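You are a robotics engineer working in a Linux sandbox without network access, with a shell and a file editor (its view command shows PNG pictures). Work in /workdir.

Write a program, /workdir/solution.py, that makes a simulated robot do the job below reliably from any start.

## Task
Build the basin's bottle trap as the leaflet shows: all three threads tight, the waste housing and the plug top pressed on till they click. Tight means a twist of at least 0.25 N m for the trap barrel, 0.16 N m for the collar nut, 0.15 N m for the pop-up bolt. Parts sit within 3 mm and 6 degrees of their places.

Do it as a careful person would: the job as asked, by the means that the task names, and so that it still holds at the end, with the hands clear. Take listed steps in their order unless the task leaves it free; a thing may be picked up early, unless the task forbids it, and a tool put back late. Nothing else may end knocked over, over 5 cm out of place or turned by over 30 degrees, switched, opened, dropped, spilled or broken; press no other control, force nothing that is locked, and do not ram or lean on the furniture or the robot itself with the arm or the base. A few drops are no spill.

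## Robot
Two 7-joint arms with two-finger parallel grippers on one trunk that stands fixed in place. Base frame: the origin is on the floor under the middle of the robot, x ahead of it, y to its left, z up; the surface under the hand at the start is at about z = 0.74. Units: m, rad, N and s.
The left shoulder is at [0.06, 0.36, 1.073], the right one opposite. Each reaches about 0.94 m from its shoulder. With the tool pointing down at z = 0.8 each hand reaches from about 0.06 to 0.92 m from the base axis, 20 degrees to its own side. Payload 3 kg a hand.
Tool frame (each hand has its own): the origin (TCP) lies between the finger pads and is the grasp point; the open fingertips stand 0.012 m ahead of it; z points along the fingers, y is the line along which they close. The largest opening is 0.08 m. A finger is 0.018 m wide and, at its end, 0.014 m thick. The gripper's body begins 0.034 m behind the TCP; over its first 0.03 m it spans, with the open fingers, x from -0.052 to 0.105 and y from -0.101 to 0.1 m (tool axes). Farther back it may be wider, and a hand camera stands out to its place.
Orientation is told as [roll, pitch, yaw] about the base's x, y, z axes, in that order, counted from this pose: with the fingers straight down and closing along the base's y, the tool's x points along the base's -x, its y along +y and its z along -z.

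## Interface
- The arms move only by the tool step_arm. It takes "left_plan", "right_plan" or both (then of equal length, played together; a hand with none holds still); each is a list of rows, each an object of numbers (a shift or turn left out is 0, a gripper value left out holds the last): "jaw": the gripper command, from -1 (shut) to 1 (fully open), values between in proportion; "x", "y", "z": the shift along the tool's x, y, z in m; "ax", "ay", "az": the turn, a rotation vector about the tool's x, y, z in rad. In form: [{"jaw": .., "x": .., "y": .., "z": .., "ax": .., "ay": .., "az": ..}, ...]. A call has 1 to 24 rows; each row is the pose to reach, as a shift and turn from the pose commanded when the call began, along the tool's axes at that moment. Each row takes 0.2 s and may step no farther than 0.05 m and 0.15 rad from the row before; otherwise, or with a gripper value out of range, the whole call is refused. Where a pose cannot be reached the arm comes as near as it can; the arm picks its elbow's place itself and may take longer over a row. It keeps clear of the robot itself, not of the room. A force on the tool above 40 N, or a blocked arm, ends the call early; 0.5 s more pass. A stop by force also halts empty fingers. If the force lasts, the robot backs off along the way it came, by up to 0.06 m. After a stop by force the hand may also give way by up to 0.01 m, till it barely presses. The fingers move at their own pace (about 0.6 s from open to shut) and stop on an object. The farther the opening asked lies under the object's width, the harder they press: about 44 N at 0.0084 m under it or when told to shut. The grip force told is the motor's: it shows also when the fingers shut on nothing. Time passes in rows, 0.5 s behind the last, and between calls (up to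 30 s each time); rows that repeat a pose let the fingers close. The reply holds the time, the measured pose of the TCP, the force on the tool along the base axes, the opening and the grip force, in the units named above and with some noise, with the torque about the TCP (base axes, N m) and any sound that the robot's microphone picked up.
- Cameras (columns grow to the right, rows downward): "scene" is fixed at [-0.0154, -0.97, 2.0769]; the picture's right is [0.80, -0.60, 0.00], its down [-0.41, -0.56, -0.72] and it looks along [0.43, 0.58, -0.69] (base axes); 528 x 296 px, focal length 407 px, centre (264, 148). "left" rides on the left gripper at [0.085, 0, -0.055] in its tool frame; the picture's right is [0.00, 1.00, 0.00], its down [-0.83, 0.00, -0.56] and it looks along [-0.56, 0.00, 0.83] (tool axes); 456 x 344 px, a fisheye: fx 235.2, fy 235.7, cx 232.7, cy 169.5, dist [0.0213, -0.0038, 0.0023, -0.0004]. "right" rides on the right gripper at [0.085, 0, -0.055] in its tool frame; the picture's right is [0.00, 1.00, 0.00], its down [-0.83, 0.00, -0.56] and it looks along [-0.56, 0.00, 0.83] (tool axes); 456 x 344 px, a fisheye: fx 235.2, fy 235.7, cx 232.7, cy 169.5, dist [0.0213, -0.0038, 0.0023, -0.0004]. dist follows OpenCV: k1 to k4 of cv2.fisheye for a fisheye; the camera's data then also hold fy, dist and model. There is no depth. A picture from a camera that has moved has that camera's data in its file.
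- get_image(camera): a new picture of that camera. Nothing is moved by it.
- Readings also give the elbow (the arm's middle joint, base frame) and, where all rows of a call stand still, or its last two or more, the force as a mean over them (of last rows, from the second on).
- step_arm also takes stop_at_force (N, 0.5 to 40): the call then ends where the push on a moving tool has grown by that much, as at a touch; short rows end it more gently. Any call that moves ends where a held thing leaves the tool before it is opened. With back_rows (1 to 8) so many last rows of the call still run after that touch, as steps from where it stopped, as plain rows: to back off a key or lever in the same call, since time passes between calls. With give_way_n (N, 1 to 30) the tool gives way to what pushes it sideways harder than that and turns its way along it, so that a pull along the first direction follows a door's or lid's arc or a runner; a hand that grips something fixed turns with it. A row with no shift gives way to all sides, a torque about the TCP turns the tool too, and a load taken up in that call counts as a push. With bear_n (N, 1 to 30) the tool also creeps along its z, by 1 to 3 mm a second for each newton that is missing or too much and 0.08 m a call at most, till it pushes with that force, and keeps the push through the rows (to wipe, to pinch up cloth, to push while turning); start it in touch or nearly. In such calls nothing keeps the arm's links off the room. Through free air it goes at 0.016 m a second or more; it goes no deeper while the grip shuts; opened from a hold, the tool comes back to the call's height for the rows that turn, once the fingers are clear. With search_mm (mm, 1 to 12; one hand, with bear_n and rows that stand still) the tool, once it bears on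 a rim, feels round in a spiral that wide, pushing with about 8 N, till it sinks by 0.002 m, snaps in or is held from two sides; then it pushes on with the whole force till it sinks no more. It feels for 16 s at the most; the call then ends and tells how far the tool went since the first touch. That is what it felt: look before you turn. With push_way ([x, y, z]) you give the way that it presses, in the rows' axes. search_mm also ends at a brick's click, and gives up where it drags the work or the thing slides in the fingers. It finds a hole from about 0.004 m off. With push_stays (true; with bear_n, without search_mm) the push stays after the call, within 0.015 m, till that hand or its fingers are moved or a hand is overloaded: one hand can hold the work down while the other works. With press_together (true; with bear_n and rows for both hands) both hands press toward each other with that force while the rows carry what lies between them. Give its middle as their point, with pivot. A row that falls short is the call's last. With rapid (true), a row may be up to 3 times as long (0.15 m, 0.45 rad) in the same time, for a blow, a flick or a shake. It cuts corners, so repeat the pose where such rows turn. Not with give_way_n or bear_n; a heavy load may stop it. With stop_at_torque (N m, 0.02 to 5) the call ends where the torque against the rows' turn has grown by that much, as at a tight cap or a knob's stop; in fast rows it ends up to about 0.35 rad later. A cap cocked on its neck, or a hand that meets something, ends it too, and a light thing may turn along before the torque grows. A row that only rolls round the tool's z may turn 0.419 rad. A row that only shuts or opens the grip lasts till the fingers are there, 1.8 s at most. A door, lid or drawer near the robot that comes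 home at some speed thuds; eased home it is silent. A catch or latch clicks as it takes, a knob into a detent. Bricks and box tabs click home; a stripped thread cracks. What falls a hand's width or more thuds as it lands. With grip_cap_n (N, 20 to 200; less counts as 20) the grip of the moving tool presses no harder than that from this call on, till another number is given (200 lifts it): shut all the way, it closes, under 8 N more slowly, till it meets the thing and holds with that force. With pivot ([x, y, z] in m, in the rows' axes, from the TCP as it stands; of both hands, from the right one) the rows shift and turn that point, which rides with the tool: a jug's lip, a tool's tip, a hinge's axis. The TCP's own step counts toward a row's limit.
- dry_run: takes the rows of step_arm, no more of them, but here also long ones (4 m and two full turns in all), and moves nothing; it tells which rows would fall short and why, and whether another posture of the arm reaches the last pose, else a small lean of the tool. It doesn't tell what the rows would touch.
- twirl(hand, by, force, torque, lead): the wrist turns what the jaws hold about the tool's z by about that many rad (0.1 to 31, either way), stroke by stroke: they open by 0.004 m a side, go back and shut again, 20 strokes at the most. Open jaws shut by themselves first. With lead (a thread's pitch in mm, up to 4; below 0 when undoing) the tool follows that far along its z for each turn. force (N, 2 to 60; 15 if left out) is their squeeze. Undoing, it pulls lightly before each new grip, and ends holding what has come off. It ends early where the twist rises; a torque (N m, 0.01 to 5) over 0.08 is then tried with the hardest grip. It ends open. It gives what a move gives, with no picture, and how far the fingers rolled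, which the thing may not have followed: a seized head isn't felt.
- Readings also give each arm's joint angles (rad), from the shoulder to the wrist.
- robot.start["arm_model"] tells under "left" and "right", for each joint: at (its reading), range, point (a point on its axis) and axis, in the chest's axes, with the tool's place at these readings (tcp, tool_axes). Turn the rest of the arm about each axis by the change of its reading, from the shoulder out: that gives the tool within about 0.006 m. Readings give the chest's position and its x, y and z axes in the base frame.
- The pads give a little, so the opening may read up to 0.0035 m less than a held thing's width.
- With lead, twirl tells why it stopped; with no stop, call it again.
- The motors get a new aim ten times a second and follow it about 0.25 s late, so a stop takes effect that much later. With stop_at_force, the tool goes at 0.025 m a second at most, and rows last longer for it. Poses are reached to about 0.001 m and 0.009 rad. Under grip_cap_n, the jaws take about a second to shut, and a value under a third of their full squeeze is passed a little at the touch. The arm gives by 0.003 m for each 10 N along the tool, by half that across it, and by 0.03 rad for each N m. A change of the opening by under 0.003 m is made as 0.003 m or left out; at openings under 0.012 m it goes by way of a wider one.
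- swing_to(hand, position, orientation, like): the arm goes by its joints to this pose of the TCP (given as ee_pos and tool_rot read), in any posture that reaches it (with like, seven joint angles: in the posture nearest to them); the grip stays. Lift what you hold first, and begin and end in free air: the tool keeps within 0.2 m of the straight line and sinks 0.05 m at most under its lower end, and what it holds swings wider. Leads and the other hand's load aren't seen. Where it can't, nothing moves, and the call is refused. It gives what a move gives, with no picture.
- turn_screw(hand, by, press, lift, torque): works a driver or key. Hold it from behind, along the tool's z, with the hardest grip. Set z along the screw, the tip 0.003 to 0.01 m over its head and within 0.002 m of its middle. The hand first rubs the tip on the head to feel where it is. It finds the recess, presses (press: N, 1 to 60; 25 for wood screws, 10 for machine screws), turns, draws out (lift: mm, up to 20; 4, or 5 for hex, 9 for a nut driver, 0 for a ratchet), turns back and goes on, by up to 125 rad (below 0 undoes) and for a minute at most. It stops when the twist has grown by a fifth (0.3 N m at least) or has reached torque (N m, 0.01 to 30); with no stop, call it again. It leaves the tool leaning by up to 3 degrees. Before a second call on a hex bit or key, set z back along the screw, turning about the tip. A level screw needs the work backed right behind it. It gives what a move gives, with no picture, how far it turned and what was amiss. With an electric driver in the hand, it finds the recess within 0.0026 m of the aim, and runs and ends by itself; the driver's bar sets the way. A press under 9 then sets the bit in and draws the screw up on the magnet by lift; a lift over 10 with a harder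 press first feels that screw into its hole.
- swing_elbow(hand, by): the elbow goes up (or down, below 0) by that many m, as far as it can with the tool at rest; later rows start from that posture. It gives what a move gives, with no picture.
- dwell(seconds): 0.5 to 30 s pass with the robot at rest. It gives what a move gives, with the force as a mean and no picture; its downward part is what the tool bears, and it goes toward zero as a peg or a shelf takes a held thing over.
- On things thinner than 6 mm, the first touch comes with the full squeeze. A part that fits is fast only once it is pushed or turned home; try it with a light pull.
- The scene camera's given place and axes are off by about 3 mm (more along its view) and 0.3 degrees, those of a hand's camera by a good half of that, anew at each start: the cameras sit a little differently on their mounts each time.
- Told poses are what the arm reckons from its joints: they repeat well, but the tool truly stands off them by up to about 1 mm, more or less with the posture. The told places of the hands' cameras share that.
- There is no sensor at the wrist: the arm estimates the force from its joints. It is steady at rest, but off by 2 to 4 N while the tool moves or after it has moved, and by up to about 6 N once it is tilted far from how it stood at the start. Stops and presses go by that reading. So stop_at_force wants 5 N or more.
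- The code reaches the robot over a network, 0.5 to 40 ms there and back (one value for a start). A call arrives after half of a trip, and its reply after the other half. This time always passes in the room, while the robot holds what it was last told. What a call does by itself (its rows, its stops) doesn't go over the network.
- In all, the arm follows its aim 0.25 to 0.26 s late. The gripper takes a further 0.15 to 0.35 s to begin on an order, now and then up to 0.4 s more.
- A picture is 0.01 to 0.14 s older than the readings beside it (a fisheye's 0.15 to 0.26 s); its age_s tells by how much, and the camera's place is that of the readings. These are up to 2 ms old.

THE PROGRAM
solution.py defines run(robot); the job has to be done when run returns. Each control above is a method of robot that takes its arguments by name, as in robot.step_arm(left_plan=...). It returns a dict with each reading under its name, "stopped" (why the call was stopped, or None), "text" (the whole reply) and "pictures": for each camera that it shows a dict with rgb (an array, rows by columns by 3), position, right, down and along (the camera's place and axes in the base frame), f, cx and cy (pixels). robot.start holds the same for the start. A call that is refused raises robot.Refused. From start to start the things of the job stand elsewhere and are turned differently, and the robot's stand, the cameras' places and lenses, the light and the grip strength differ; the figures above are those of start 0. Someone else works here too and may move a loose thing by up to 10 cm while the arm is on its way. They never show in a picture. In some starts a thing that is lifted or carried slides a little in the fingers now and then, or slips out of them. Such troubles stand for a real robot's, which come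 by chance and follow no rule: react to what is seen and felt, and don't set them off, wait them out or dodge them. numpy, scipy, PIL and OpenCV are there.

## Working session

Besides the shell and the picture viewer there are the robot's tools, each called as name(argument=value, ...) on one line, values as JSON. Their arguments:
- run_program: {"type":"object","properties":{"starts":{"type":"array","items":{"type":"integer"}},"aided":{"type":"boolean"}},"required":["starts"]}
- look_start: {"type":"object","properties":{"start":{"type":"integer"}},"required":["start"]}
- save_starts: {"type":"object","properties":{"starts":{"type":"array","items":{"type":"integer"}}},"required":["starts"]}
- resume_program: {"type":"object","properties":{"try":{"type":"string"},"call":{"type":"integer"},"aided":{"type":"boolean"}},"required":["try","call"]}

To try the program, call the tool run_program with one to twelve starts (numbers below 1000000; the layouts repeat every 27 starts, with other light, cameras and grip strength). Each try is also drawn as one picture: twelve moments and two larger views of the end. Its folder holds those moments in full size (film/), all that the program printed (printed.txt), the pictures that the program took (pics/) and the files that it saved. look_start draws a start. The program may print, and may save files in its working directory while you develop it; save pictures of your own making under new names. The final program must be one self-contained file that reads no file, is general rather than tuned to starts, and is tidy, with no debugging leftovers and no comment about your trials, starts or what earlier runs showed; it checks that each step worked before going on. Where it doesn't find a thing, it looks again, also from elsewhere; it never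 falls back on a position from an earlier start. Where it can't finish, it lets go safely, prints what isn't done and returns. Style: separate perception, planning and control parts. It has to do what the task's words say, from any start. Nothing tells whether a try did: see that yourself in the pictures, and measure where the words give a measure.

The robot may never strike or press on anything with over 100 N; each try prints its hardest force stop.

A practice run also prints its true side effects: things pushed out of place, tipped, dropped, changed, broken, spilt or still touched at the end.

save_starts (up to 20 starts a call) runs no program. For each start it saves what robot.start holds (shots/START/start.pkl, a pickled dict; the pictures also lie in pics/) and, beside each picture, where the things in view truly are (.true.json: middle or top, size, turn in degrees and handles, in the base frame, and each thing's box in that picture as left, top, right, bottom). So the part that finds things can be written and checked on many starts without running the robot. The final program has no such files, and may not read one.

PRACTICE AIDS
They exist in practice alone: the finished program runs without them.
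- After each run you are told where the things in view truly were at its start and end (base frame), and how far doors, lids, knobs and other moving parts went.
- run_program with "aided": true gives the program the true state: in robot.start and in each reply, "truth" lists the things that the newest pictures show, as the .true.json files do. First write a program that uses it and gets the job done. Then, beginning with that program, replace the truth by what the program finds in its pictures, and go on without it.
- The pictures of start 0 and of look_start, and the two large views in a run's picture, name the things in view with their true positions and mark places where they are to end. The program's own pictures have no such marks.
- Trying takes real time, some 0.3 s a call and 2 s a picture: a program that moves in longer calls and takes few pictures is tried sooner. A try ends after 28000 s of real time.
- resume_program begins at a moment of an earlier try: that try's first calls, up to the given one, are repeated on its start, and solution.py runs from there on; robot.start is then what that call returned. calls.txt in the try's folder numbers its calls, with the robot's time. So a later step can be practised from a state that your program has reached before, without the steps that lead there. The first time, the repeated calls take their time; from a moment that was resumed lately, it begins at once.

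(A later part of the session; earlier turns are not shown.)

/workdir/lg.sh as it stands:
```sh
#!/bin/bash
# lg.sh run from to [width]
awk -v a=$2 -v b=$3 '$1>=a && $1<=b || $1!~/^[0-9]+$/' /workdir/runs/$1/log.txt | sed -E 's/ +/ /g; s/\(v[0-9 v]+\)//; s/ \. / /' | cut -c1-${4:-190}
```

```bash
cd /workdir; F='travel\|_leave\|look_at\|swing\|inspect'; n=$(grep -m1 "===== washer" runs/038_start13/log.txt | awk '{print $1}'); ./lg.sh 038_start13 $n 520 200 | grep -v "$F"
```

```text
 391 594 fit_on_trap tube  -> (0.7337 <741.2 -29.7 808.6 t0.1 x-0>) mid[0.7413, -0.0297, 0.8576] TRUTH [0.74, -0.03, 0.859] t0 y-120.0 
 391 594 ===== washer real1134 cpu90
 391 594 to_trap washer () -> Carry(0.0 right G<-16.6 4.5 14.5 t180.0 x75>w0.0048) 
 397 604 refit washer <754.6 -208.3 747.9 t0.0 x60>  -> (0.7809 <754.9 -209.2 747.9 t0.0 x60>) mid[0.7549, -0.2092, 0.7513] TRUTH [0.756, -0.21, 0.751] t0 y180.0 
 400 606 refit washer <754.9 -209.2 747.9 t0.0 x60>  -> (0.7986 <754.9 -209.1 747.9 t0.0 x60>) mid[0.7549, -0.2091, 0.7513] TRUTH [0.756, -0.21, 0.751] t0 y180.0 
 400 606 take right washer G<-16.6 4.5 14.5 t180.0 x75>w0.0048
 403 611 feel right <742.8 -221.3 762.4 t180.0 x135> -> 0.00119 at<743.4 -220.3 762.2 t179.8 x135> F[-2.0, 0.9, -1.1] 
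 406 615 grip right 0.0048 20 -> None w0.0048 f22.1 
 407 617 put_on right washer [24]
 408 617 fit_held washer <0.0 17.2 14.5 t180.0 x75> v65 -> (0.5715 <0.1 16.8 14.6 t178.8 x75>) d[0.0001, -0.0004, 0.0001] a0.021 mid[0.7546, -0.2091, 0.7814] TRUTH [0.755, -0.21, 0.782] t3 y-179.0 
 414 624 fit_held washer <0.1 16.8 14.6 t178.8 x75> v67 -> (0.5838 <0.2 16.7 14.7 t177.9 x75>) d[0.0001, -0.0001, 0.0001] a0.015 mid[0.7411, -0.0294, 0.9327] TRUTH [0.742, -0.03, 0.934] t1 y-179.0 
 414 624 aim_at tube  ((washer <742.1 -29.0 929.1 t1.0 x106>) (washer <741.1 -29.5 929.3 t1.0 x60>)) -> True <739.1 -29.3 809.8 t0.1 x0>TRUTH [0.74, -0.03, 0.859] t0 y-120.0 
 414 624 lower right <727.7 -41.5 920.3 t177.9 x135> 0.00244 inf
 415 626 feel right <727.7 -41.5 925.8 t177.9 x135> -> 0.0002573 at<727.7 -41.5 925.5 t177.8 x135> F[-1.6, 1.6, -2.1] 
 417 629 feel right <727.7 -41.5 916.3 t177.9 x135> 0.003 -> 0.003849 at<728.3 -41.1 920.1 t178.1 x135> F[-0.9, -0.9, 4.6] 
 417 629 sink right <727.7 -41.5 920.3 t177.9 x135> 0.00544 0.004 -> -0.0002157 
 417 629 let_go right 0.0125
 425 644 fit_on_trap washer  -> (0.6529 <738.6 -29.5 902.7 t28.5 x-4>) mid[0.7374, -0.0306, 0.9056] TRUTH [0.739, -0.032, 0.906] t28 y177.0 
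 431 652 fit_on_trap washer  -> (0.6423 <738.6 -29.6 902.5 t28.8 x-4>) mid[0.7374, -0.0306, 0.9055] TRUTH [0.739, -0.032, 0.906] t28 y177.0 
 431 652 PRINT While fitting the washer: the washer does not sit right on the trap
 431 652 recover
 431 652 relocate washer [0.7374, -0.0306, 0.9055]
 441 667 fit_on_trap washer  -> (0.6719 <738.4 -29.3 902.6 t29.5 x-2>) mid[0.7372, -0.0304, 0.9056] TRUTH [0.739, -0.032, 0.906] t28 y177.0 
 441 667 ===== washer real1227 cpu96
 447 674 fit_on_trap washer  -> (0.6822 <738.7 -29.4 902.3 t29.8 x-6>) mid[0.7375, -0.0306, 0.9052] TRUTH [0.739, -0.032, 0.906] t28 y177.0 
 453 682 fit_on_trap washer  -> (0.6362 <738.4 -29.5 902.2 t28.7 x-4>) mid[0.7372, -0.0306, 0.9052] TRUTH [0.739, -0.032, 0.906] t28 y177.0 
 453 682 to_trap washer () -> Carry(3.3 left G<12.2 12.2 14.5 t180.0 x-45>w0.0048) 
 462 703 refit washer <738.4 -29.5 902.2 t28.7 x-4>  -> (0.651 <741.1 -28.0 896.1 t29.0 x-5>) mid[0.7397, -0.0289, 0.899] TRUTH [0.739, -0.032, 0.906] t28 y177.0 
 465 705 refit washer <741.1 -28.0 896.1 t29.0 x-5>  -> (0.6939 <740.4 -29.1 899.8 t27.9 x-3>) mid[0.7393, -0.0303, 0.9028] TRUTH [0.739, -0.032, 0.906] t28 y177.0 
 465 705 take left washer G<12.2 12.2 14.5 t180.0 x-45>w0.0048
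 468 710 feel left <746.4 -23.2 920.7 t152.1 x-45> -> 0.000663 at<746.5 -23.5 921.3 t152.0 x-45> F[-0.8, -0.4, -0.9] 
 470 713 grip left 0.0048 20 -> None w0.0048 f21.3 
 471 715 put_on left washer [24]
 472 715 fit_held washer <0.0 17.2 14.5 t180.0 x-45> v81 -> (0.5527 <-0.1 16.9 14.4 t179.7 x-45>) d[-0.0001, -0.0003, -0.0001] a0.004 mid[0.7395, -0.0303, 0.9322] TRUTH [0.739, -0.031, 0.934] t28 y177
 478 720 fit_held washer <-0.1 16.9 14.4 t179.7 x-45> v83 -> (0.5917 <-0.1 16.8 14.7 t179.8 x-45>) d[0.0, -0.0001, 0.0002] a0.008 mid[0.7391, -0.0291, 0.9335] TRUTH [0.739, -0.029, 0.935] t1 y-120.0 
 478 720 aim_at tube  ((washer <738.9 -28.7 929.6 t0.4 x14>) (washer <739.0 -29.1 930.1 t0.4 x60>)) -> False <739.1 -29.3 809.8 t0.1 x0>TRUTH [0.741, -0.03, 0.859] t2 y-117.0 
 478 720 lower left <734.6 -13.0 920.0 t179.8 x15> 0.002612 inf
 479 723 feel left <734.6 -13.0 925.6 t179.8 x15> -> 0.0005736 at<735.1 -12.9 925.3 t179.8 x15> F[-0.4, -0.2, 0.0] 
 482 727 feel left <734.6 -13.0 916.0 t179.8 x15> 0.003 -> 0.005478 at<735.0 -12.8 921.5 t179.8 x15> F[-0.1, -0.4, 0.1] 
 482 727 sink left <734.6 -13.0 920.0 t179.8 x15> 0.005612 0.004 -> 0.001464 
 482 727 let_go left 0.0125
 490 740 fit_on_trap washer  -> (0.7312 <740.5 -28.8 901.3 t33.9 x2>) mid[0.7399, -0.027, 0.9041] TRUTH [0.739, -0.027, 0.906] t34 y-128.0 
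 496 748 fit_on_trap washer  -> (0.6974 <740.7 -28.7 901.6 t33.5 x2>) mid[0.7401, -0.0269, 0.9044] TRUTH [0.739, -0.027, 0.906] t34 y-128.0 
 496 748 PRINT While fitting the washer: the washer does not sit right on the trap
 496 748 recover
 496 748 relocate washer [0.7401, -0.0269, 0.9044]
 505 759 fit_on_trap washer  -> (0.6787 <740.8 -28.8 901.6 t34.3 x2>) mid[0.7403, -0.0269, 0.9044] TRUTH [0.739, -0.027, 0.906] t34 y-128.0 
 505 759 ===== washer real1360 cpu104
 511 765 fit_on_trap washer  -> (0.6818 <740.3 -28.3 901.6 t32.9 x-1>) mid[0.7397, -0.0265, 0.9044] TRUTH [0.739, -0.027, 0.906] t34 y-128.0 
 518 780 fit_on_trap washer  -> (0.6951 <740.4 -28.8 901.4 t34.1 x2>) mid[0.7399, -0.0269, 0.9042] TRUTH [0.739, -0.027, 0.906] t34 y-128.0 
 518 780 to_trap washer () -> None 
 518 780 move_aside washer
 518 780 to_free_spot washer () -> None 
 518 780 to_free_spot washer () -> None 
 518 780 to_free_spot washer () -> None 
 518 780 to_free_spot washer () -> None 
 518 780 PRINT While fitting the washer: no hand has room there
 518 780 recover
 518 780 relocate washer [0.7399, -0.0269, 0.9042]
```

```bash
cd /workdir; F='travel\|_leave\|look_at\|swing\|inspect'; for s in 7 9 12 13 14 16 17 18 20 21 22 23; do echo "-- $s"; awk '/===== washer/{f=1} /===== nut/{f=0} f' runs/038_start$s/log.txt | grep -A4 "aim_at tube" | grep "aim_at\|lower\|sink" | sed -E 's/ +/ /g; s/\(v[0-9 v]+\)//; s/\(\(washer <[^>]*>\) //' | cut -c1-170;  awk '/===== washer/{f=1} /===== nut/{f=0} f' runs/038_start$s/log.txt | grep -A5 "let_go" | grep -m3 "fit_on_trap" | sed -E 's/.*TRUTH/   end/' | head -1; awk '/===== washer/{f=1} /===== nut/{f=0} f' runs/038_start$s/log.txt | grep -B1 "aim_at tube" | grep fit_held | sed -E 's/.*mid/   held/' ; done
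```

```text
-- 7
 347 513 aim_at tube  (washer <739.6 20.5 930.7 t0.3 x-0>)) -> True <740.2 19.3 810.3 t0.3 x-0>TRUTH [0.739, 0.019, 0.859] t0 y-51.0 
 347 513 lower left <744.1 2.6 920.0 t179.7 x15> 0.002445 inf
 350 518 sink left <744.1 2.6 920.0 t179.7 x15> 0.005445 0.004 -> 0.0001501 
   end [0.74, 0.019, 0.87] t0 y106.0 
   held[0.7396, 0.0204, 0.9341] TRUTH [0.74, 0.02, 0.934] t0 y115.0 
-- 9
 371 568 aim_at tube  (washer <739.2 -30.1 929.7 t0.7 x30>)) -> True <739.0 -30.1 809.7 t0.1 x0>TRUTH [0.739, -0.031, 0.859] t0 y-179.0 
 371 568 lower left <734.7 -14.1 920.1 t179.6 x15> 0.002846 inf
 374 573 sink left <734.7 -14.1 920.1 t179.6 x15> 0.005846 0.004 -> 0.000434 
   end [0.739, -0.031, 0.87] t0 y46.0 
   held[0.7392, -0.0301, 0.9331] TRUTH [0.739, -0.03, 0.933] t0 y48.0 
-- 12
 475 766 aim_at tube  (washer <739.3 69.4 929.9 t0.7 x16>)) -> True <739.9 69.4 809.9 t0.3 x0>TRUTH [0.739, 0.07, 0.859] t0 y-168.0 
 475 766 lower left <739.5 52.3 920.1 t179.6 x-0> 0.002662 inf
 478 771 sink left <739.5 52.3 920.1 t179.6 x-0> 0.005662 0.004 -> 0.000239 
   end [0.739, 0.07, 0.87] t0 y80.0 
   held[0.7393, 0.0693, 0.9333] TRUTH [0.74, 0.069, 0.934] t0 y79.0 
-- 13
 414 624 aim_at tube  (washer <741.1 -29.5 929.3 t1.0 x60>)) -> True <739.1 -29.3 809.8 t0.1 x0>TRUTH [0.74, -0.03, 0.859] t0 y-120.0 
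 414 624 lower right <727.7 -41.5 920.3 t177.9 x135> 0.00244 inf
 417 629 sink right <727.7 -41.5 920.3 t177.9 x135> 0.00544 0.004 -> -0.0002157 
 478 720 aim_at tube  (washer <739.0 -29.1 930.1 t0.4 x60>)) -> False <739.1 -29.3 809.8 t0.1 x0>TRUTH [0.741, -0.03, 0.859] t2 y-117.0 
 478 720 lower left <734.6 -13.0 920.0 t179.8 x15> 0.002612 inf
 482 727 sink left <734.6 -13.0 920.0 t179.8 x15> 0.005612 0.004 -> 0.001464 
 606 920 aim_at tube  (washer <739.2 -29.3 930.5 t0.1 x90>)) -> True <741.5 -29.1 809.4 t0.6 x-0>TRUTH [0.741, -0.029, 0.859] t1 y-92.0 
 606 920 lower left <756.8 -24.4 921.4 t170.1 x105> 0.002 inf
 609 926 sink left <756.8 -24.4 921.4 t170.1 x105> 0.005 0.004 -> 0.0009349 
   end [0.739, -0.032, 0.906] t28 y177.0 
   held[0.7411, -0.0294, 0.9327] TRUTH [0.742, -0.03, 0.934] t1 y-179.0 
   held[0.7391, -0.0291, 0.9335] TRUTH [0.739, -0.029, 0.935] t1 y-120.0 
   held[0.7392, -0.0293, 0.9339] TRUTH [0.739, -0.029, 0.937] t3 y-30.0 
-- 14
 358 554 aim_at tube  (washer <740.5 70.3 930.3 t0.2 x-105>)) -> True <740.8 69.8 809.7 t0.3 x-0>TRUTH [0.74, 0.07, 0.859] t0 y-8.0 
 358 554 lower left <725.2 77.8 920.0 t179.9 x-120> 0.002168 inf
 362 560 sink left <725.2 77.8 920.0 t179.9 x-120> 0.005168 0.004 -> 0.00139 
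   end [0.74, 0.07, 0.904] t18 y-32.0 
   held[0.7405, 0.0703, 0.9337] TRUTH [0.74, 0.071, 0.934] t1 y-30.0 
-- 16
 454 716 aim_at tube  (washer <741.2 -28.1 928.9 t0.1 x-0>)) -> True <739.2 -27.8 808.2 t0.5 x0>TRUTH [0.741, -0.029, 0.859] t0 y155.0 
 454 716 lower right <756.4 -24.2 920.0 t179.9 x-75> 0.002469 inf
 458 722 sink right <756.4 -24.2 920.0 t179.9 x-75> 0.005469 0.004 -> 0.000191 
   end [0.74, -0.03, 0.87] t0 y-85.0 
   held[0.7412, -0.0281, 0.9323] TRUTH [0.742, -0.029, 0.932] t1 y-86.0 
-- 17
 405 681 aim_at tube  (washer <791.0 -30.7 930.2 t0.3 x-75>)) -> True <791.0 -30.2 810.0 t0.2 x-0>TRUTH [0.79, -0.03, 0.859] t0 y62.0 
 405 681 lower right <775.6 -39.3 920.0 t179.7 x120> 0.00276 inf
 408 686 sink right <775.6 -39.3 920.0 t179.7 x120> 0.00576 0.004 -> 0.0004606 
 498 807 aim_at tube  (washer <791.1 -31.1 930.1 t0.3 x0>)) -> False <791.0 -30.2 810.0 t0.2 x-0>TRUTH [0.789, -0.031, 0.887] t2 y71.0 
 498 807 lower right <773.8 -27.0 922.4 t159.0 x-105> 0.002 inf
 501 812 sink right <773.8 -27.0 922.4 t159.0 x-105> 0.005 0.004 -> -0.003828 
   end [0.79, -0.031, 0.905] t18 y88.0 
   held[0.791, -0.0307, 0.9336] TRUTH [0.79, -0.032, 0.934] t0 y92.0 
   held[0.7909, -0.0299, 0.9378] TRUTH [0.79, -0.031, 0.871] t0 y79.0 
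-- 18
 342 524 aim_at tube  (washer <741.2 -29.4 928.8 t0.5 x45>)) -> True <741.2 -30.0 809.6 t0.3 x-0>TRUTH [0.741, -0.029, 0.859] t0 y58.0 
 342 524 lower left <732.6 -15.1 920.0 t179.8 x30> 0.00323 inf
 346 531 sink left <732.6 -15.1 920.0 t179.8 x30> 0.00623 0.004 -> 0.0007641 
   end [0.741, -0.03, 0.87] t0 y-73.0 
   held[0.7412, -0.0294, 0.9322] TRUTH [0.741, -0.029, 0.932] t0 y-69.0 
-- 20
 347 526 aim_at tube  (washer <738.8 -30.5 930.0 t0.3 x30>)) -> True <739.1 -30.2 810.0 t0.2 x-0>TRUTH [0.74, -0.031, 0.859] t0 y-118.0 
 347 526 lower left <734.7 -14.6 920.1 t179.6 x15> 0.002573 inf
 349 530 sink left <734.7 -14.6 920.1 t179.6 x15> 0.005573 0.004 -> 3.198e-05 
   end [0.74, -0.031, 0.87] t0 y-50.0 
   held[0.7388, -0.0305, 0.9334] TRUTH [0.74, -0.031, 0.933] t0 y-49.0 
-- 21
 369 559 aim_at tube  (washer <739.2 19.0 930.2 t0.4 x-15>)) -> True <739.0 19.4 809.8 t0.3 x-0>TRUTH [0.739, 0.02, 0.859] t0 y-128.0 
 369 559 lower right <739.2 2.9 920.0 t179.7 x0> 0.002214 inf
 372 565 sink right <739.2 2.9 920.0 t179.7 x0> 0.005214 0.004 -> 0.0002524 
   end [0.739, 0.02, 0.87] t0 y-126.0 
   held[0.7392, 0.0189, 0.9336] TRUTH [0.74, 0.02, 0.933] t0 y-129.0 
-- 22
 488 776 aim_at tube  (washer <740.3 68.9 930.8 t0.5 x-0>)) -> True <740.7 68.9 809.9 t0.2 x-0>TRUTH [0.741, 0.069, 0.859] t0 y26.0 
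 488 776 lower left <749.2 83.3 920.2 t179.0 x150> 0.002552 inf
 492 783 sink left <749.2 83.3 920.2 t179.0 x150> 0.005552 0.004 -> 0.0003385 
   end [0.74, 0.068, 0.87] t0 y138.0 
   held[0.7403, 0.0689, 0.9342] TRUTH [0.741, 0.069, 0.934] t1 y137.0 
-- 23
 346 527 aim_at tube  (washer <741.7 20.7 930.8 t0.1 x-179>)) -> True <740.8 19.9 810.2 t0.4 x-0>TRUTH [0.741, 0.02, 0.859] t0 y90.0 
 346 527 lower left <745.2 36.7 920.1 t179.6 x165> 0.002465 inf
 350 533 sink left <745.2 36.7 920.1 t179.6 x165> 0.005465 0.004 -> 4.257e-05 
   end [0.741, 0.02, 0.905] t16 y-63.0 
   held[0.7417, 0.0207, 0.9342] TRUTH [0.741, 0.021, 0.935] t1 y-61.0 
```

```bash
cd /workdir; F='travel\|_leave\|look_at\|swing\|inspect'; ./lg.sh 038_start17 421 505 200 | grep -v "$F" | tail -22; echo; ./lg.sh 038_start17 590 665 200 | grep -v "push\|grip\|look_at" | tail -32
```

```text
 456 751 PRINT While fitting the washer: the washer does not sit right on the trap
 456 751 recover
 456 751 relocate washer [0.7902, -0.0292, 0.9043]
 465 761 fit_on_trap washer  -> (0.6736 <789.7 -28.1 900.8 t17.2 x-0>) mid[0.7899, -0.0291, 0.904] TRUTH [0.79, -0.03, 0.905] t17 y88.0 
 465 761 ===== washer real1641 cpu333
 471 766 fit_on_trap washer  -> (0.6934 <789.6 -27.7 900.7 t17.7 x1>) mid[0.7898, -0.0287, 0.904] TRUTH [0.79, -0.03, 0.905] t17 y88.0 
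 478 779 fit_on_trap washer  -> (0.6714 <789.9 -28.1 900.8 t17.7 x-1>) mid[0.7901, -0.0291, 0.904] TRUTH [0.79, -0.03, 0.905] t17 y88.0 
 478 779 to_trap washer () -> Carry(6.0 right G<-16.9 3.4 15.9 t159.0 x-105>w0.0048) 
 482 790 refit washer <789.9 -28.1 900.8 t17.7 x-1>  -> (0.7052 <791.5 -22.4 897.4 t17.9 x-1>) mid[0.7917, -0.0235, 0.9006] TRUTH [0.79, -0.03, 0.905] t17 y88.0 
 485 792 refit washer <791.5 -22.4 897.4 t17.9 x-1>  -> (0.6507 <790.9 -24.7 898.9 t16.1 x-0>) mid[0.7911, -0.0256, 0.9022] TRUTH [0.79, -0.03, 0.905] t17 y88.0 
 485 792 take right washer G<-16.9 3.4 15.9 t159.0 x-105>w0.0048
 488 797 feel right <775.0 -25.6 916.2 t144.0 x-110> -> 0.001169 at<775.7 -26.1 917.0 t143.9 x-110> F[0.6, -0.8, 3.5] 
 490 800 grip right 0.0048 20 -> None w0.0029 f19.3 
 491 801 put_on right washer [24]
 492 801 fit_held washer <4.7 -17.2 15.3 t159.0 x-104> v92 -> (0.1584 <3.5 -17.2 11.4 t144.1 x-102>) d[-0.0012, 0.0, -0.0039] a0.260 mid[0.7916, -0.0257, 0.9354] TRUTH [0.79, -0.03, 0.871] t0 y86.0 
 498 807 fit_held washer <4.7 -17.2 15.3 t159.0 x-104> v94 -> (0.1716 <2.5 -16.7 11.5 t153.6 x-103>) d[-0.0023, 0.0005, -0.0038] a0.094 mid[0.7909, -0.0299, 0.9378] TRUTH [0.79, -0.031, 0.871] t0 y79.
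 498 807 aim_at tube  ((washer <790.4 -29.9 930.8 t0.2 x-46>) (washer <791.1 -31.1 930.1 t0.3 x0>)) -> False <791.0 -30.2 810.0 t0.2 x-0>TRUTH [0.789, -0.031, 0.887] t2 y71.0 
 498 807 lower right <773.8 -27.0 922.4 t159.0 x-105> 0.002 inf
 499 810 feel right <773.8 -27.0 927.4 t159.0 x-105> -> 0.001243 at<773.8 -26.8 926.2 t159.0 x-105> F[-0.4, -1.2, 1.0] 
 501 812 feel right <773.8 -27.0 918.4 t159.0 x-105> 0.003 -> 0.0003159 at<774.1 -27.0 918.6 t158.9 x-105> F[-0.5, -0.2, 0.9] 
 501 812 sink right <773.8 -27.0 922.4 t159.0 x-105> 0.005 0.004 -> -0.003828 
 501 812 let_go right 0.0125

 631 1025 TEXT right hand would fall short: row 19, 20, 21, 22 (row 19: the arm is stretched; short by 0.01 m and 0.052 rad; another posture of the arm reaches the last pose)
 632 1025 TEXT right hand would fall short: row 18, 19, 20, 21 (row 18: the arm is stretched; short by 0.005 m and 0.017 rad; another posture of the arm reaches the last pose)
 633 1025 TEXT right hand would fall short: row 18, 19, 20, 21, 22 (row 18: the arm is stretched; short by 0.011 m and 0.052 rad; another posture of the arm reaches the last pose)
 634 1025 TEXT right hand would fall short: row 18, 19, 20, 21, 22 (row 18: the arm is stretched; short by 0.018 m and 0.087 rad; another posture of the arm reaches the last pose)
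 635 1025 TEXT right hand would fall short: row 17, 18, 19, 20, 21, 22 (row 17: the arm is stretched; short by 0.008 m and 0.035 rad; another posture of the arm reaches the last pose)
 636 1025 TEXT right hand would fall short: row 21 (row 21: the arm is stretched; short by 0.008 m and 0.0 rad; another posture of the arm reaches the last pose)
 637 1025 TEXT right hand would fall short: row 20, 21, 22 (row 20: the arm is stretched; short by 0.005 m and 0.0 rad; another posture of the arm reaches the last pose)
 638 1025 TEXT right hand would fall short: row 20, 21, 22 (row 20: the arm is stretched; short by 0.009 m and 0.0 rad; another posture of the arm reaches the last pose)
 639 1025 TEXT right hand would fall short: row 20, 21, 22 (row 20: the arm is stretched; short by 0.015 m and 0.0 rad; another posture of the arm reaches the last pose)
 639 1025 PRINT While fitting the nut: the right hand has no free way
 639 1025 recover
 639 1025 travel left <766.2 -15.4 930.4 t162.0 x-30> 0.08
 645 1039 travel left <785.8 -29.4 938.0 t162.0 x180> 0.08
 649 1047 fit_on_trap nut  -> (0.6364 <790.9 -29.6 855.3 t0.3 x-0>) mid[0.7909, -0.0296, 0.8658] TRUTH [0.79, -0.029, 0.867] t0 y-50.0 
 649 1047 ===== nut real2087 cpu360
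 649 1047 tighten nut
 649 1047 outlet_turn nut -> 0 
 649 1047 travel left <761.8 99.4 843.9 t100.0 x-77> 0.048 [7]
 653 1057 travel right <790.9 -29.6 927.8 t180.0 x-23> 0.062 [7] False
 654 1057 TEXT right hand would fall short: row 19, 20, 21 (row 19: the arm is stretched; short by 0.005 m and 0.035 rad; another posture of the arm reaches the last pose)
 655 1057 TEXT right hand would fall short: row 20, 21, 22 (row 20: the arm is stretched; short by 0.015 m and 0.07 rad; another posture of the arm reaches the last pose)
 656 1057 TEXT right hand would fall short: row 18, 19, 20, 21, 22 (row 18: the arm is stretched; short by 0.006 m and 0.035 rad; another posture of the arm reaches the last pose)
 657 1057 TEXT right hand would fall short: row 19, 20, 21, 22 (row 19: the arm is stretched; short by 0.022 m and 0.122 rad; another posture of the arm reaches the last pose)
 658 1057 TEXT right hand would fall short: row 18, 19, 20, 21, 22 (row 18: the arm is stretched; short by 0.02 m and 0.105 rad; another posture of the arm reaches the last pose)
 659 1057 TEXT right hand would fall short: row 18, 19, 20, 21, 22 (row 18: the arm is stretched; short by 0.027 m and 0.14 rad; another posture of the arm reaches the last pose)
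 660 1057 TEXT right hand would fall short: row 21 (row 21: the arm is stretched; short by 0.008 m and 0.0 rad; another posture of the arm reaches the last pose)
 661 1057 TEXT right hand would fall short: row 21, 22 (row 21: the arm is stretched; short by 0.012 m and 0.0 rad; another posture of the arm reaches the last pose)
 662 1057 TEXT right hand would fall short: row 20, 21, 22 (row 20: the arm is stretched; short by 0.01 m and 0.0 rad; another posture of the arm reaches the last pose)
 663 1057 TEXT right hand would fall short: row 20, 21, 22, 23 (row 20: the arm is stretched; short by 0.015 m and 0.0 rad; another posture of the arm reaches the last pose)
 663 1057 PRINT While fitting the nut: the right hand has no free way
 663 1057 recover
 663 1057 travel left <766.2 -15.4 930.4 t162.0 x-30> 0.08
```

```bash
cd /workdir; F='travel\|_leave\|look_at\|swing\|inspect'; n=$(grep -m1 "===== bolt" runs/038_start20/log.txt | awk '{print $1}'); ./lg.sh 038_start20 $n 760 220 | grep -v "$F"; for s in 7 9 12 14 16 18 20 21 22 23; do awk '/===== bolt/{f=1} /===== plug/{f=0} f' runs/038_start$s/log.txt | grep " sink " | awk -v s=$s 'BEGIN{printf s": "}{printf "%.1f ",$NF*1000} END{print ""}'; done
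```

```text
 613 918 fit_on_trap flange  -> (0.7553 <739.1 -30.9 921.1 t0.3 x0>) mid[0.739, -0.0308, 0.9306] TRUTH [0.74, -0.031, 0.931] t0 y-105.0 
 613 918 ===== bolt real1707 cpu120
 619 928 refit bolt <737.1 -310.8 759.8 t90.4 x-56>  -> (0.5488 <742.0 -307.3 758.5 t90.0 x-50>) mid[0.759, -0.3319, 0.7585] TRUTH [0.761, -0.333, 0.759] t90 y34.0 
 619 928 search bolt  [0.729, -0.3606] [0.779, -0.3106] -> (0.5975 <775.9 -357.4 759.9 t90.2 x-55>) mid[0.7589, -0.3327, 0.7598] TRUTH [0.761, -0.333, 0.759] t90 y34.0 
 622 932 thread_ripple <776.3 -357.7 760.1 t91.3 x124> v106 -> 3.381 
 622 932 thread_ripple <742.4 -308.2 758.7 t88.7 x124> v106 -> 0.1579 
 622 932 to_trap bolt () -> Carry(1.8 right G<2.9 -0.0 43.8 t102.0 x180>w0.022) 
 626 938 refit bolt <775.9 -357.4 759.9 t90.2 x125>  -> (0.5966 <776.1 -358.0 758.5 t90.0 x153>) mid[0.7593, -0.3331, 0.7585] TRUTH [0.761, -0.333, 0.759] t90 y34.0 
 629 940 refit bolt <776.1 -358.0 758.5 t90.0 x153>  -> (0.6142 <776.4 -358.1 758.5 t90.0 x-61>) mid[0.7594, -0.3333, 0.7585] TRUTH [0.761, -0.333, 0.759] t90 y34.0 
 629 940 take right bolt G<2.9 -0.0 43.8 t102.0 x180>w0.022
 632 946 feel right <751.6 -321.9 761.4 t168.0 x124> -> 0.000666 at<751.1 -322.2 761.7 t168.0 x124> F[-0.3, -0.8, 0.1] 
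 634 947 grip right 0.022 200 -> None w0.0208 f39.1 
 635 949 put_on right bolt [24]
 636 949 fit_held bolt <-42.2 0.0 12.0 t102.0 x180> v109 -> (0.3965 <-42.2 -0.2 12.2 t102.4 x-180>) d[0.0, -0.0002, 0.0002] a0.007 mid[0.7599, -0.3329, 0.7872] TRUTH [0.761, -0.334, 0.788] t90 y36.0 
 643 959 fit_held bolt <-42.2 -0.2 12.2 t102.4 x-180> v111 -> (0.3214 <-38.7 -0.4 26.7 t120.0 x-180>) d[0.0035, -0.0002, 0.0145] a0.306 mid[0.7368, -0.0243, 0.9927] TRUTH [0.739, -0.03, 0.992] t1 y-46.0 
 643 959 aim_at flange  ((bolt <746.3 -18.7 963.4 t17.5 x-120>) (bolt <734.4 -15.5 964.2 t17.6 x-75>)) -> True <738.8 -29.9 922.0 t0.3 x0>TRUTH [0.74, -0.031, 0.931] t0 y-105.0 
 644 962 feel right <761.9 -27.5 995.9 t120.0 x105> -> 0.0006969 at<761.7 -28.0 995.4 t119.7 x105> F[0.1, -0.4, -0.3] 
 646 964 feel right <761.9 -27.5 980.9 t120.0 x105> 0.003 -> 0.00413 at<762.3 -27.3 985.0 t120.1 x105> F[1.8, -0.8, 5.4] 
 646 964 sink right <761.9 -27.5 987.9 t120.0 x105> 0.008 0.007 -> -0.0029 
 648 967 lower right <740.1 -33.4 962.0 t120.0 x105> 0.007 0.0026
 649 970 feel right <740.1 -33.4 972.0 t120.0 x105> -> 0.001026 at<740.1 -34.2 972.6 t119.6 x105> F[1.2, 0.3, 0.4] 
 653 974 feel right <740.1 -33.4 958.0 t120.0 x105> 0.003 -> 0.01111 at<740.7 -33.4 969.1 t119.9 x105> F[1.2, 0.0, 1.5] 
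 653 974 sink right <740.1 -33.4 962.0 t120.0 x105> 0.01 0.004 -> 0.0071 
 655 976 feel right <741.4 -33.4 972.0 t120.0 x105> -> 0.0008511 at<740.6 -33.5 971.9 t119.9 x105> F[0.8, 0.0, -0.6] 
 658 979 feel right <741.4 -33.4 958.0 t120.0 x105> 0.003 -> 0.01134 at<741.9 -32.6 969.3 t119.8 x105> F[1.8, -1.4, 2.2] 
 658 979 sink right <741.4 -33.4 962.0 t120.0 x105> 0.01 0.004 -> 0.0073 
 660 981 feel right <738.8 -33.4 972.0 t120.0 x105> -> 0.0007592 at<739.2 -33.9 971.6 t120.4 x105> F[1.5, -0.3, -0.1] 
 663 985 feel right <738.8 -33.4 958.0 t120.0 x105> 0.003 -> 0.01091 at<739.4 -33.3 968.9 t119.8 x105> F[0.8, -0.6, 0.5] 
 663 985 sink right <738.8 -33.4 962.0 t120.0 x105> 0.01 0.004 -> 0.0069 
 665 987 feel right <740.8 -32.2 972.0 t120.0 x105> -> 0.001361 at<741.5 -33.4 972.0 t120.0 x105> F[1.2, -0.9, -0.1] 
 668 990 feel right <740.8 -32.2 958.0 t120.0 x105> 0.003 -> 0.01091 at<741.1 -32.1 968.9 t120.0 x105> F[0.5, -0.8, 0.8] 
 668 990 sink right <740.8 -32.2 962.0 t120.0 x105> 0.01 0.004 -> 0.0069 
 670 992 feel right <739.5 -34.5 972.0 t120.0 x105> -> 0.0004664 at<739.7 -34.6 972.4 t120.0 x105> F[1.0, -0.6, -0.9] 
 672 995 feel right <739.5 -34.5 958.0 t120.0 x105> 0.003 -> 0.01102 at<739.8 -33.9 969.0 t119.9 x105> F[1.1, -0.9, 1.5] 
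 672 995 sink right <739.5 -34.5 962.0 t120.0 x105> 0.01 0.004 -> 0.007 
 674 997 feel right <739.5 -32.2 972.0 t120.0 x105> -> 0.0009445 at<739.8 -32.9 971.4 t119.9 x105> F[1.6, -1.4, 0.0] 
 677 1001 feel right <739.5 -32.2 958.0 t120.0 x105> 0.003 -> 0.01061 at<739.8 -32.1 968.6 t120.0 x105> F[0.5, -1.5, 0.5] 
 677 1001 sink right <739.5 -32.2 962.0 t120.0 x105> 0.01 0.004 -> 0.0066 
 679 1003 feel right <740.8 -34.5 972.0 t120.0 x105> -> 0.0004407 at<740.6 -34.5 972.4 t119.7 x104> F[1.0, -0.3, -0.2] 
 681 1006 feel right <740.8 -34.5 958.0 t120.0 x105> 0.003 -> 0.0108 at<740.8 -34.3 968.8 t120.1 x105> F[1.6, -0.7, 1.6] 
 681 1006 sink right <740.8 -34.5 962.0 t120.0 x105> 0.01 0.004 -> 0.0068 
 683 1008 feel right <742.4 -32.1 972.0 t120.0 x105> -> 0.001172 at<743.0 -32.5 972.9 t119.8 x105> F[1.5, -0.3, 0.4] 
 686 1011 feel right <742.4 -32.1 958.0 t120.0 x105> 0.003 -> 0.01085 at<743.4 -31.7 968.8 t119.9 x105> F[1.6, 0.0, 1.5] 
 686 1011 sink right <742.4 -32.1 962.0 t120.0 x105> 0.01 0.004 -> 0.0068 
 688 1014 feel right <737.9 -34.7 972.0 t120.0 x105> -> 0.0008285 at<737.6 -34.0 971.6 t120.2 x105> F[1.7, 0.3, -0.2] 
 691 1017 feel right <737.9 -34.7 958.0 t120.0 x105> 0.003 -> 0.0107 at<738.1 -34.9 968.7 t120.0 x105> F[1.4, -0.3, 1.9] 
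 691 1017 sink right <737.9 -34.7 962.0 t120.0 x105> 0.01 0.004 -> 0.0067 
 693 1019 feel right <740.1 -30.8 972.0 t120.0 x105> -> 0.0002694 at<739.9 -30.9 972.0 t119.9 x105> F[1.5, -1.0, -1.3] 
 695 1022 feel right <740.1 -30.8 958.0 t120.0 x105> 0.003 -> 0.01076 at<740.2 -31.9 968.7 t119.9 x105> F[1.2, -1.3, 1.0] 
 695 1022 sink right <740.1 -30.8 962.0 t120.0 x105> 0.01 0.004 -> 0.0067 
 697 1024 feel right <740.1 -36.0 972.0 t120.0 x105> -> 0.0008573 at<739.9 -35.2 972.3 t119.8 x105> F[1.7, 0.4, -0.6] 
 700 1028 feel right <740.1 -36.0 958.0 t120.0 x105> 0.003 -> 0.01071 at<740.5 -35.7 968.7 t120.1 x106> F[0.7, -1.0, 0.5] 
 700 1028 sink right <740.1 -36.0 962.0 t120.0 x105> 0.01 0.004 -> 0.0067 
 702 1030 feel right <737.9 -32.1 972.0 t120.0 x105> -> 0.000518 at<738.3 -32.0 972.3 t120.0 x105> F[1.4, -0.3, 0.1] 
 705 1034 feel right <737.9 -32.1 958.0 t120.0 x105> 0.003 -> 0.01072 at<738.0 -32.7 968.7 t120.1 x106> F[1.6, -0.7, 1.6] 
 705 1034 sink right <737.9 -32.1 962.0 t120.0 x105> 0.01 0.004 -> 0.0067 
 707 1036 feel right <742.4 -34.7 972.0 t120.0 x105> -> 0.0005241 at<742.6 -34.2 972.1 t119.9 x105> F[0.6, -0.2, -1.0] 
 710 1039 feel right <742.4 -34.7 958.0 t120.0 x105> 0.003 -> 0.0109 at<742.5 -34.5 968.9 t119.8 x105> F[1.2, 0.5, 0.6] 
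 710 1039 sink right <742.4 -34.7 962.0 t120.0 x105> 0.01 0.004 -> 0.0069 
 712 1041 feel right <739.5 -32.2 972.0 t120.0 x105> -> 0.0008989 at<739.4 -31.5 972.5 t120.2 x105> F[1.3, -1.6, -1.0] 
 715 1045 feel right <739.5 -32.2 958.0 t120.0 x105> 0.003 -> 0.01062 at<740.1 -32.0 968.6 t119.9 x105> F[0.6, -1.0, 2.2] 
 715 1045 sink right <739.5 -32.2 962.0 t120.0 x105> 0.01 0.004 -> 0.0066 
 715 1045 let_go right 0.031
 722 1052 fit_on_trap bolt  -> (0.3944 <743.1 -31.4 907.7 t24.6 x2>) mid[0.7376, -0.0202, 0.9349] TRUTH [0.738, -0.024, 0.947] t48 y-33.0 
 730 1070 fit_on_trap bolt  -> (0.2754 <743.1 -32.3 909.2 t26.2 x2>) mid[0.7375, -0.0203, 0.9361] TRUTH [0.738, -0.024, 0.947] t48 y-33.0 
 730 1070 PRINT While fitting the bolt: the bolt does not sit right on the trap
 730 1070 recover
 730 1070 relocate bolt [0.7376, -0.0202, 0.9349]
 740 1087 fit_on_trap bolt  -> (0.1861 <734.0 -32.3 924.3 t21.7 x-2>) mid[0.7441, -0.0277, 0.9522] TRUTH [0.738, -0.024, 0.947] t48 y-33.0 
 740 1087 find bolt [0.7376, -0.0202, 0.9349]
 751 1105 search bolt  [0.6076, -0.1502] [0.8676, 0.1098] -> (0 None) 
7: 0.4 0.3 
9: -2.6 0.2 
12: 1.1 0.2 
14: -0.2 0.2 
16: 0.7 0.4 
18: -1.1 7.0 7.2 7.2 7.1 0.6 
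20: -2.9 7.1 7.3 6.9 6.9 7.0 6.6 6.8 6.8 6.7 6.7 6.7 6.7 6.9 6.6 
21: 1.5 0.5 
22: 0.1 0.1 
23: 0.6 0.1 
```

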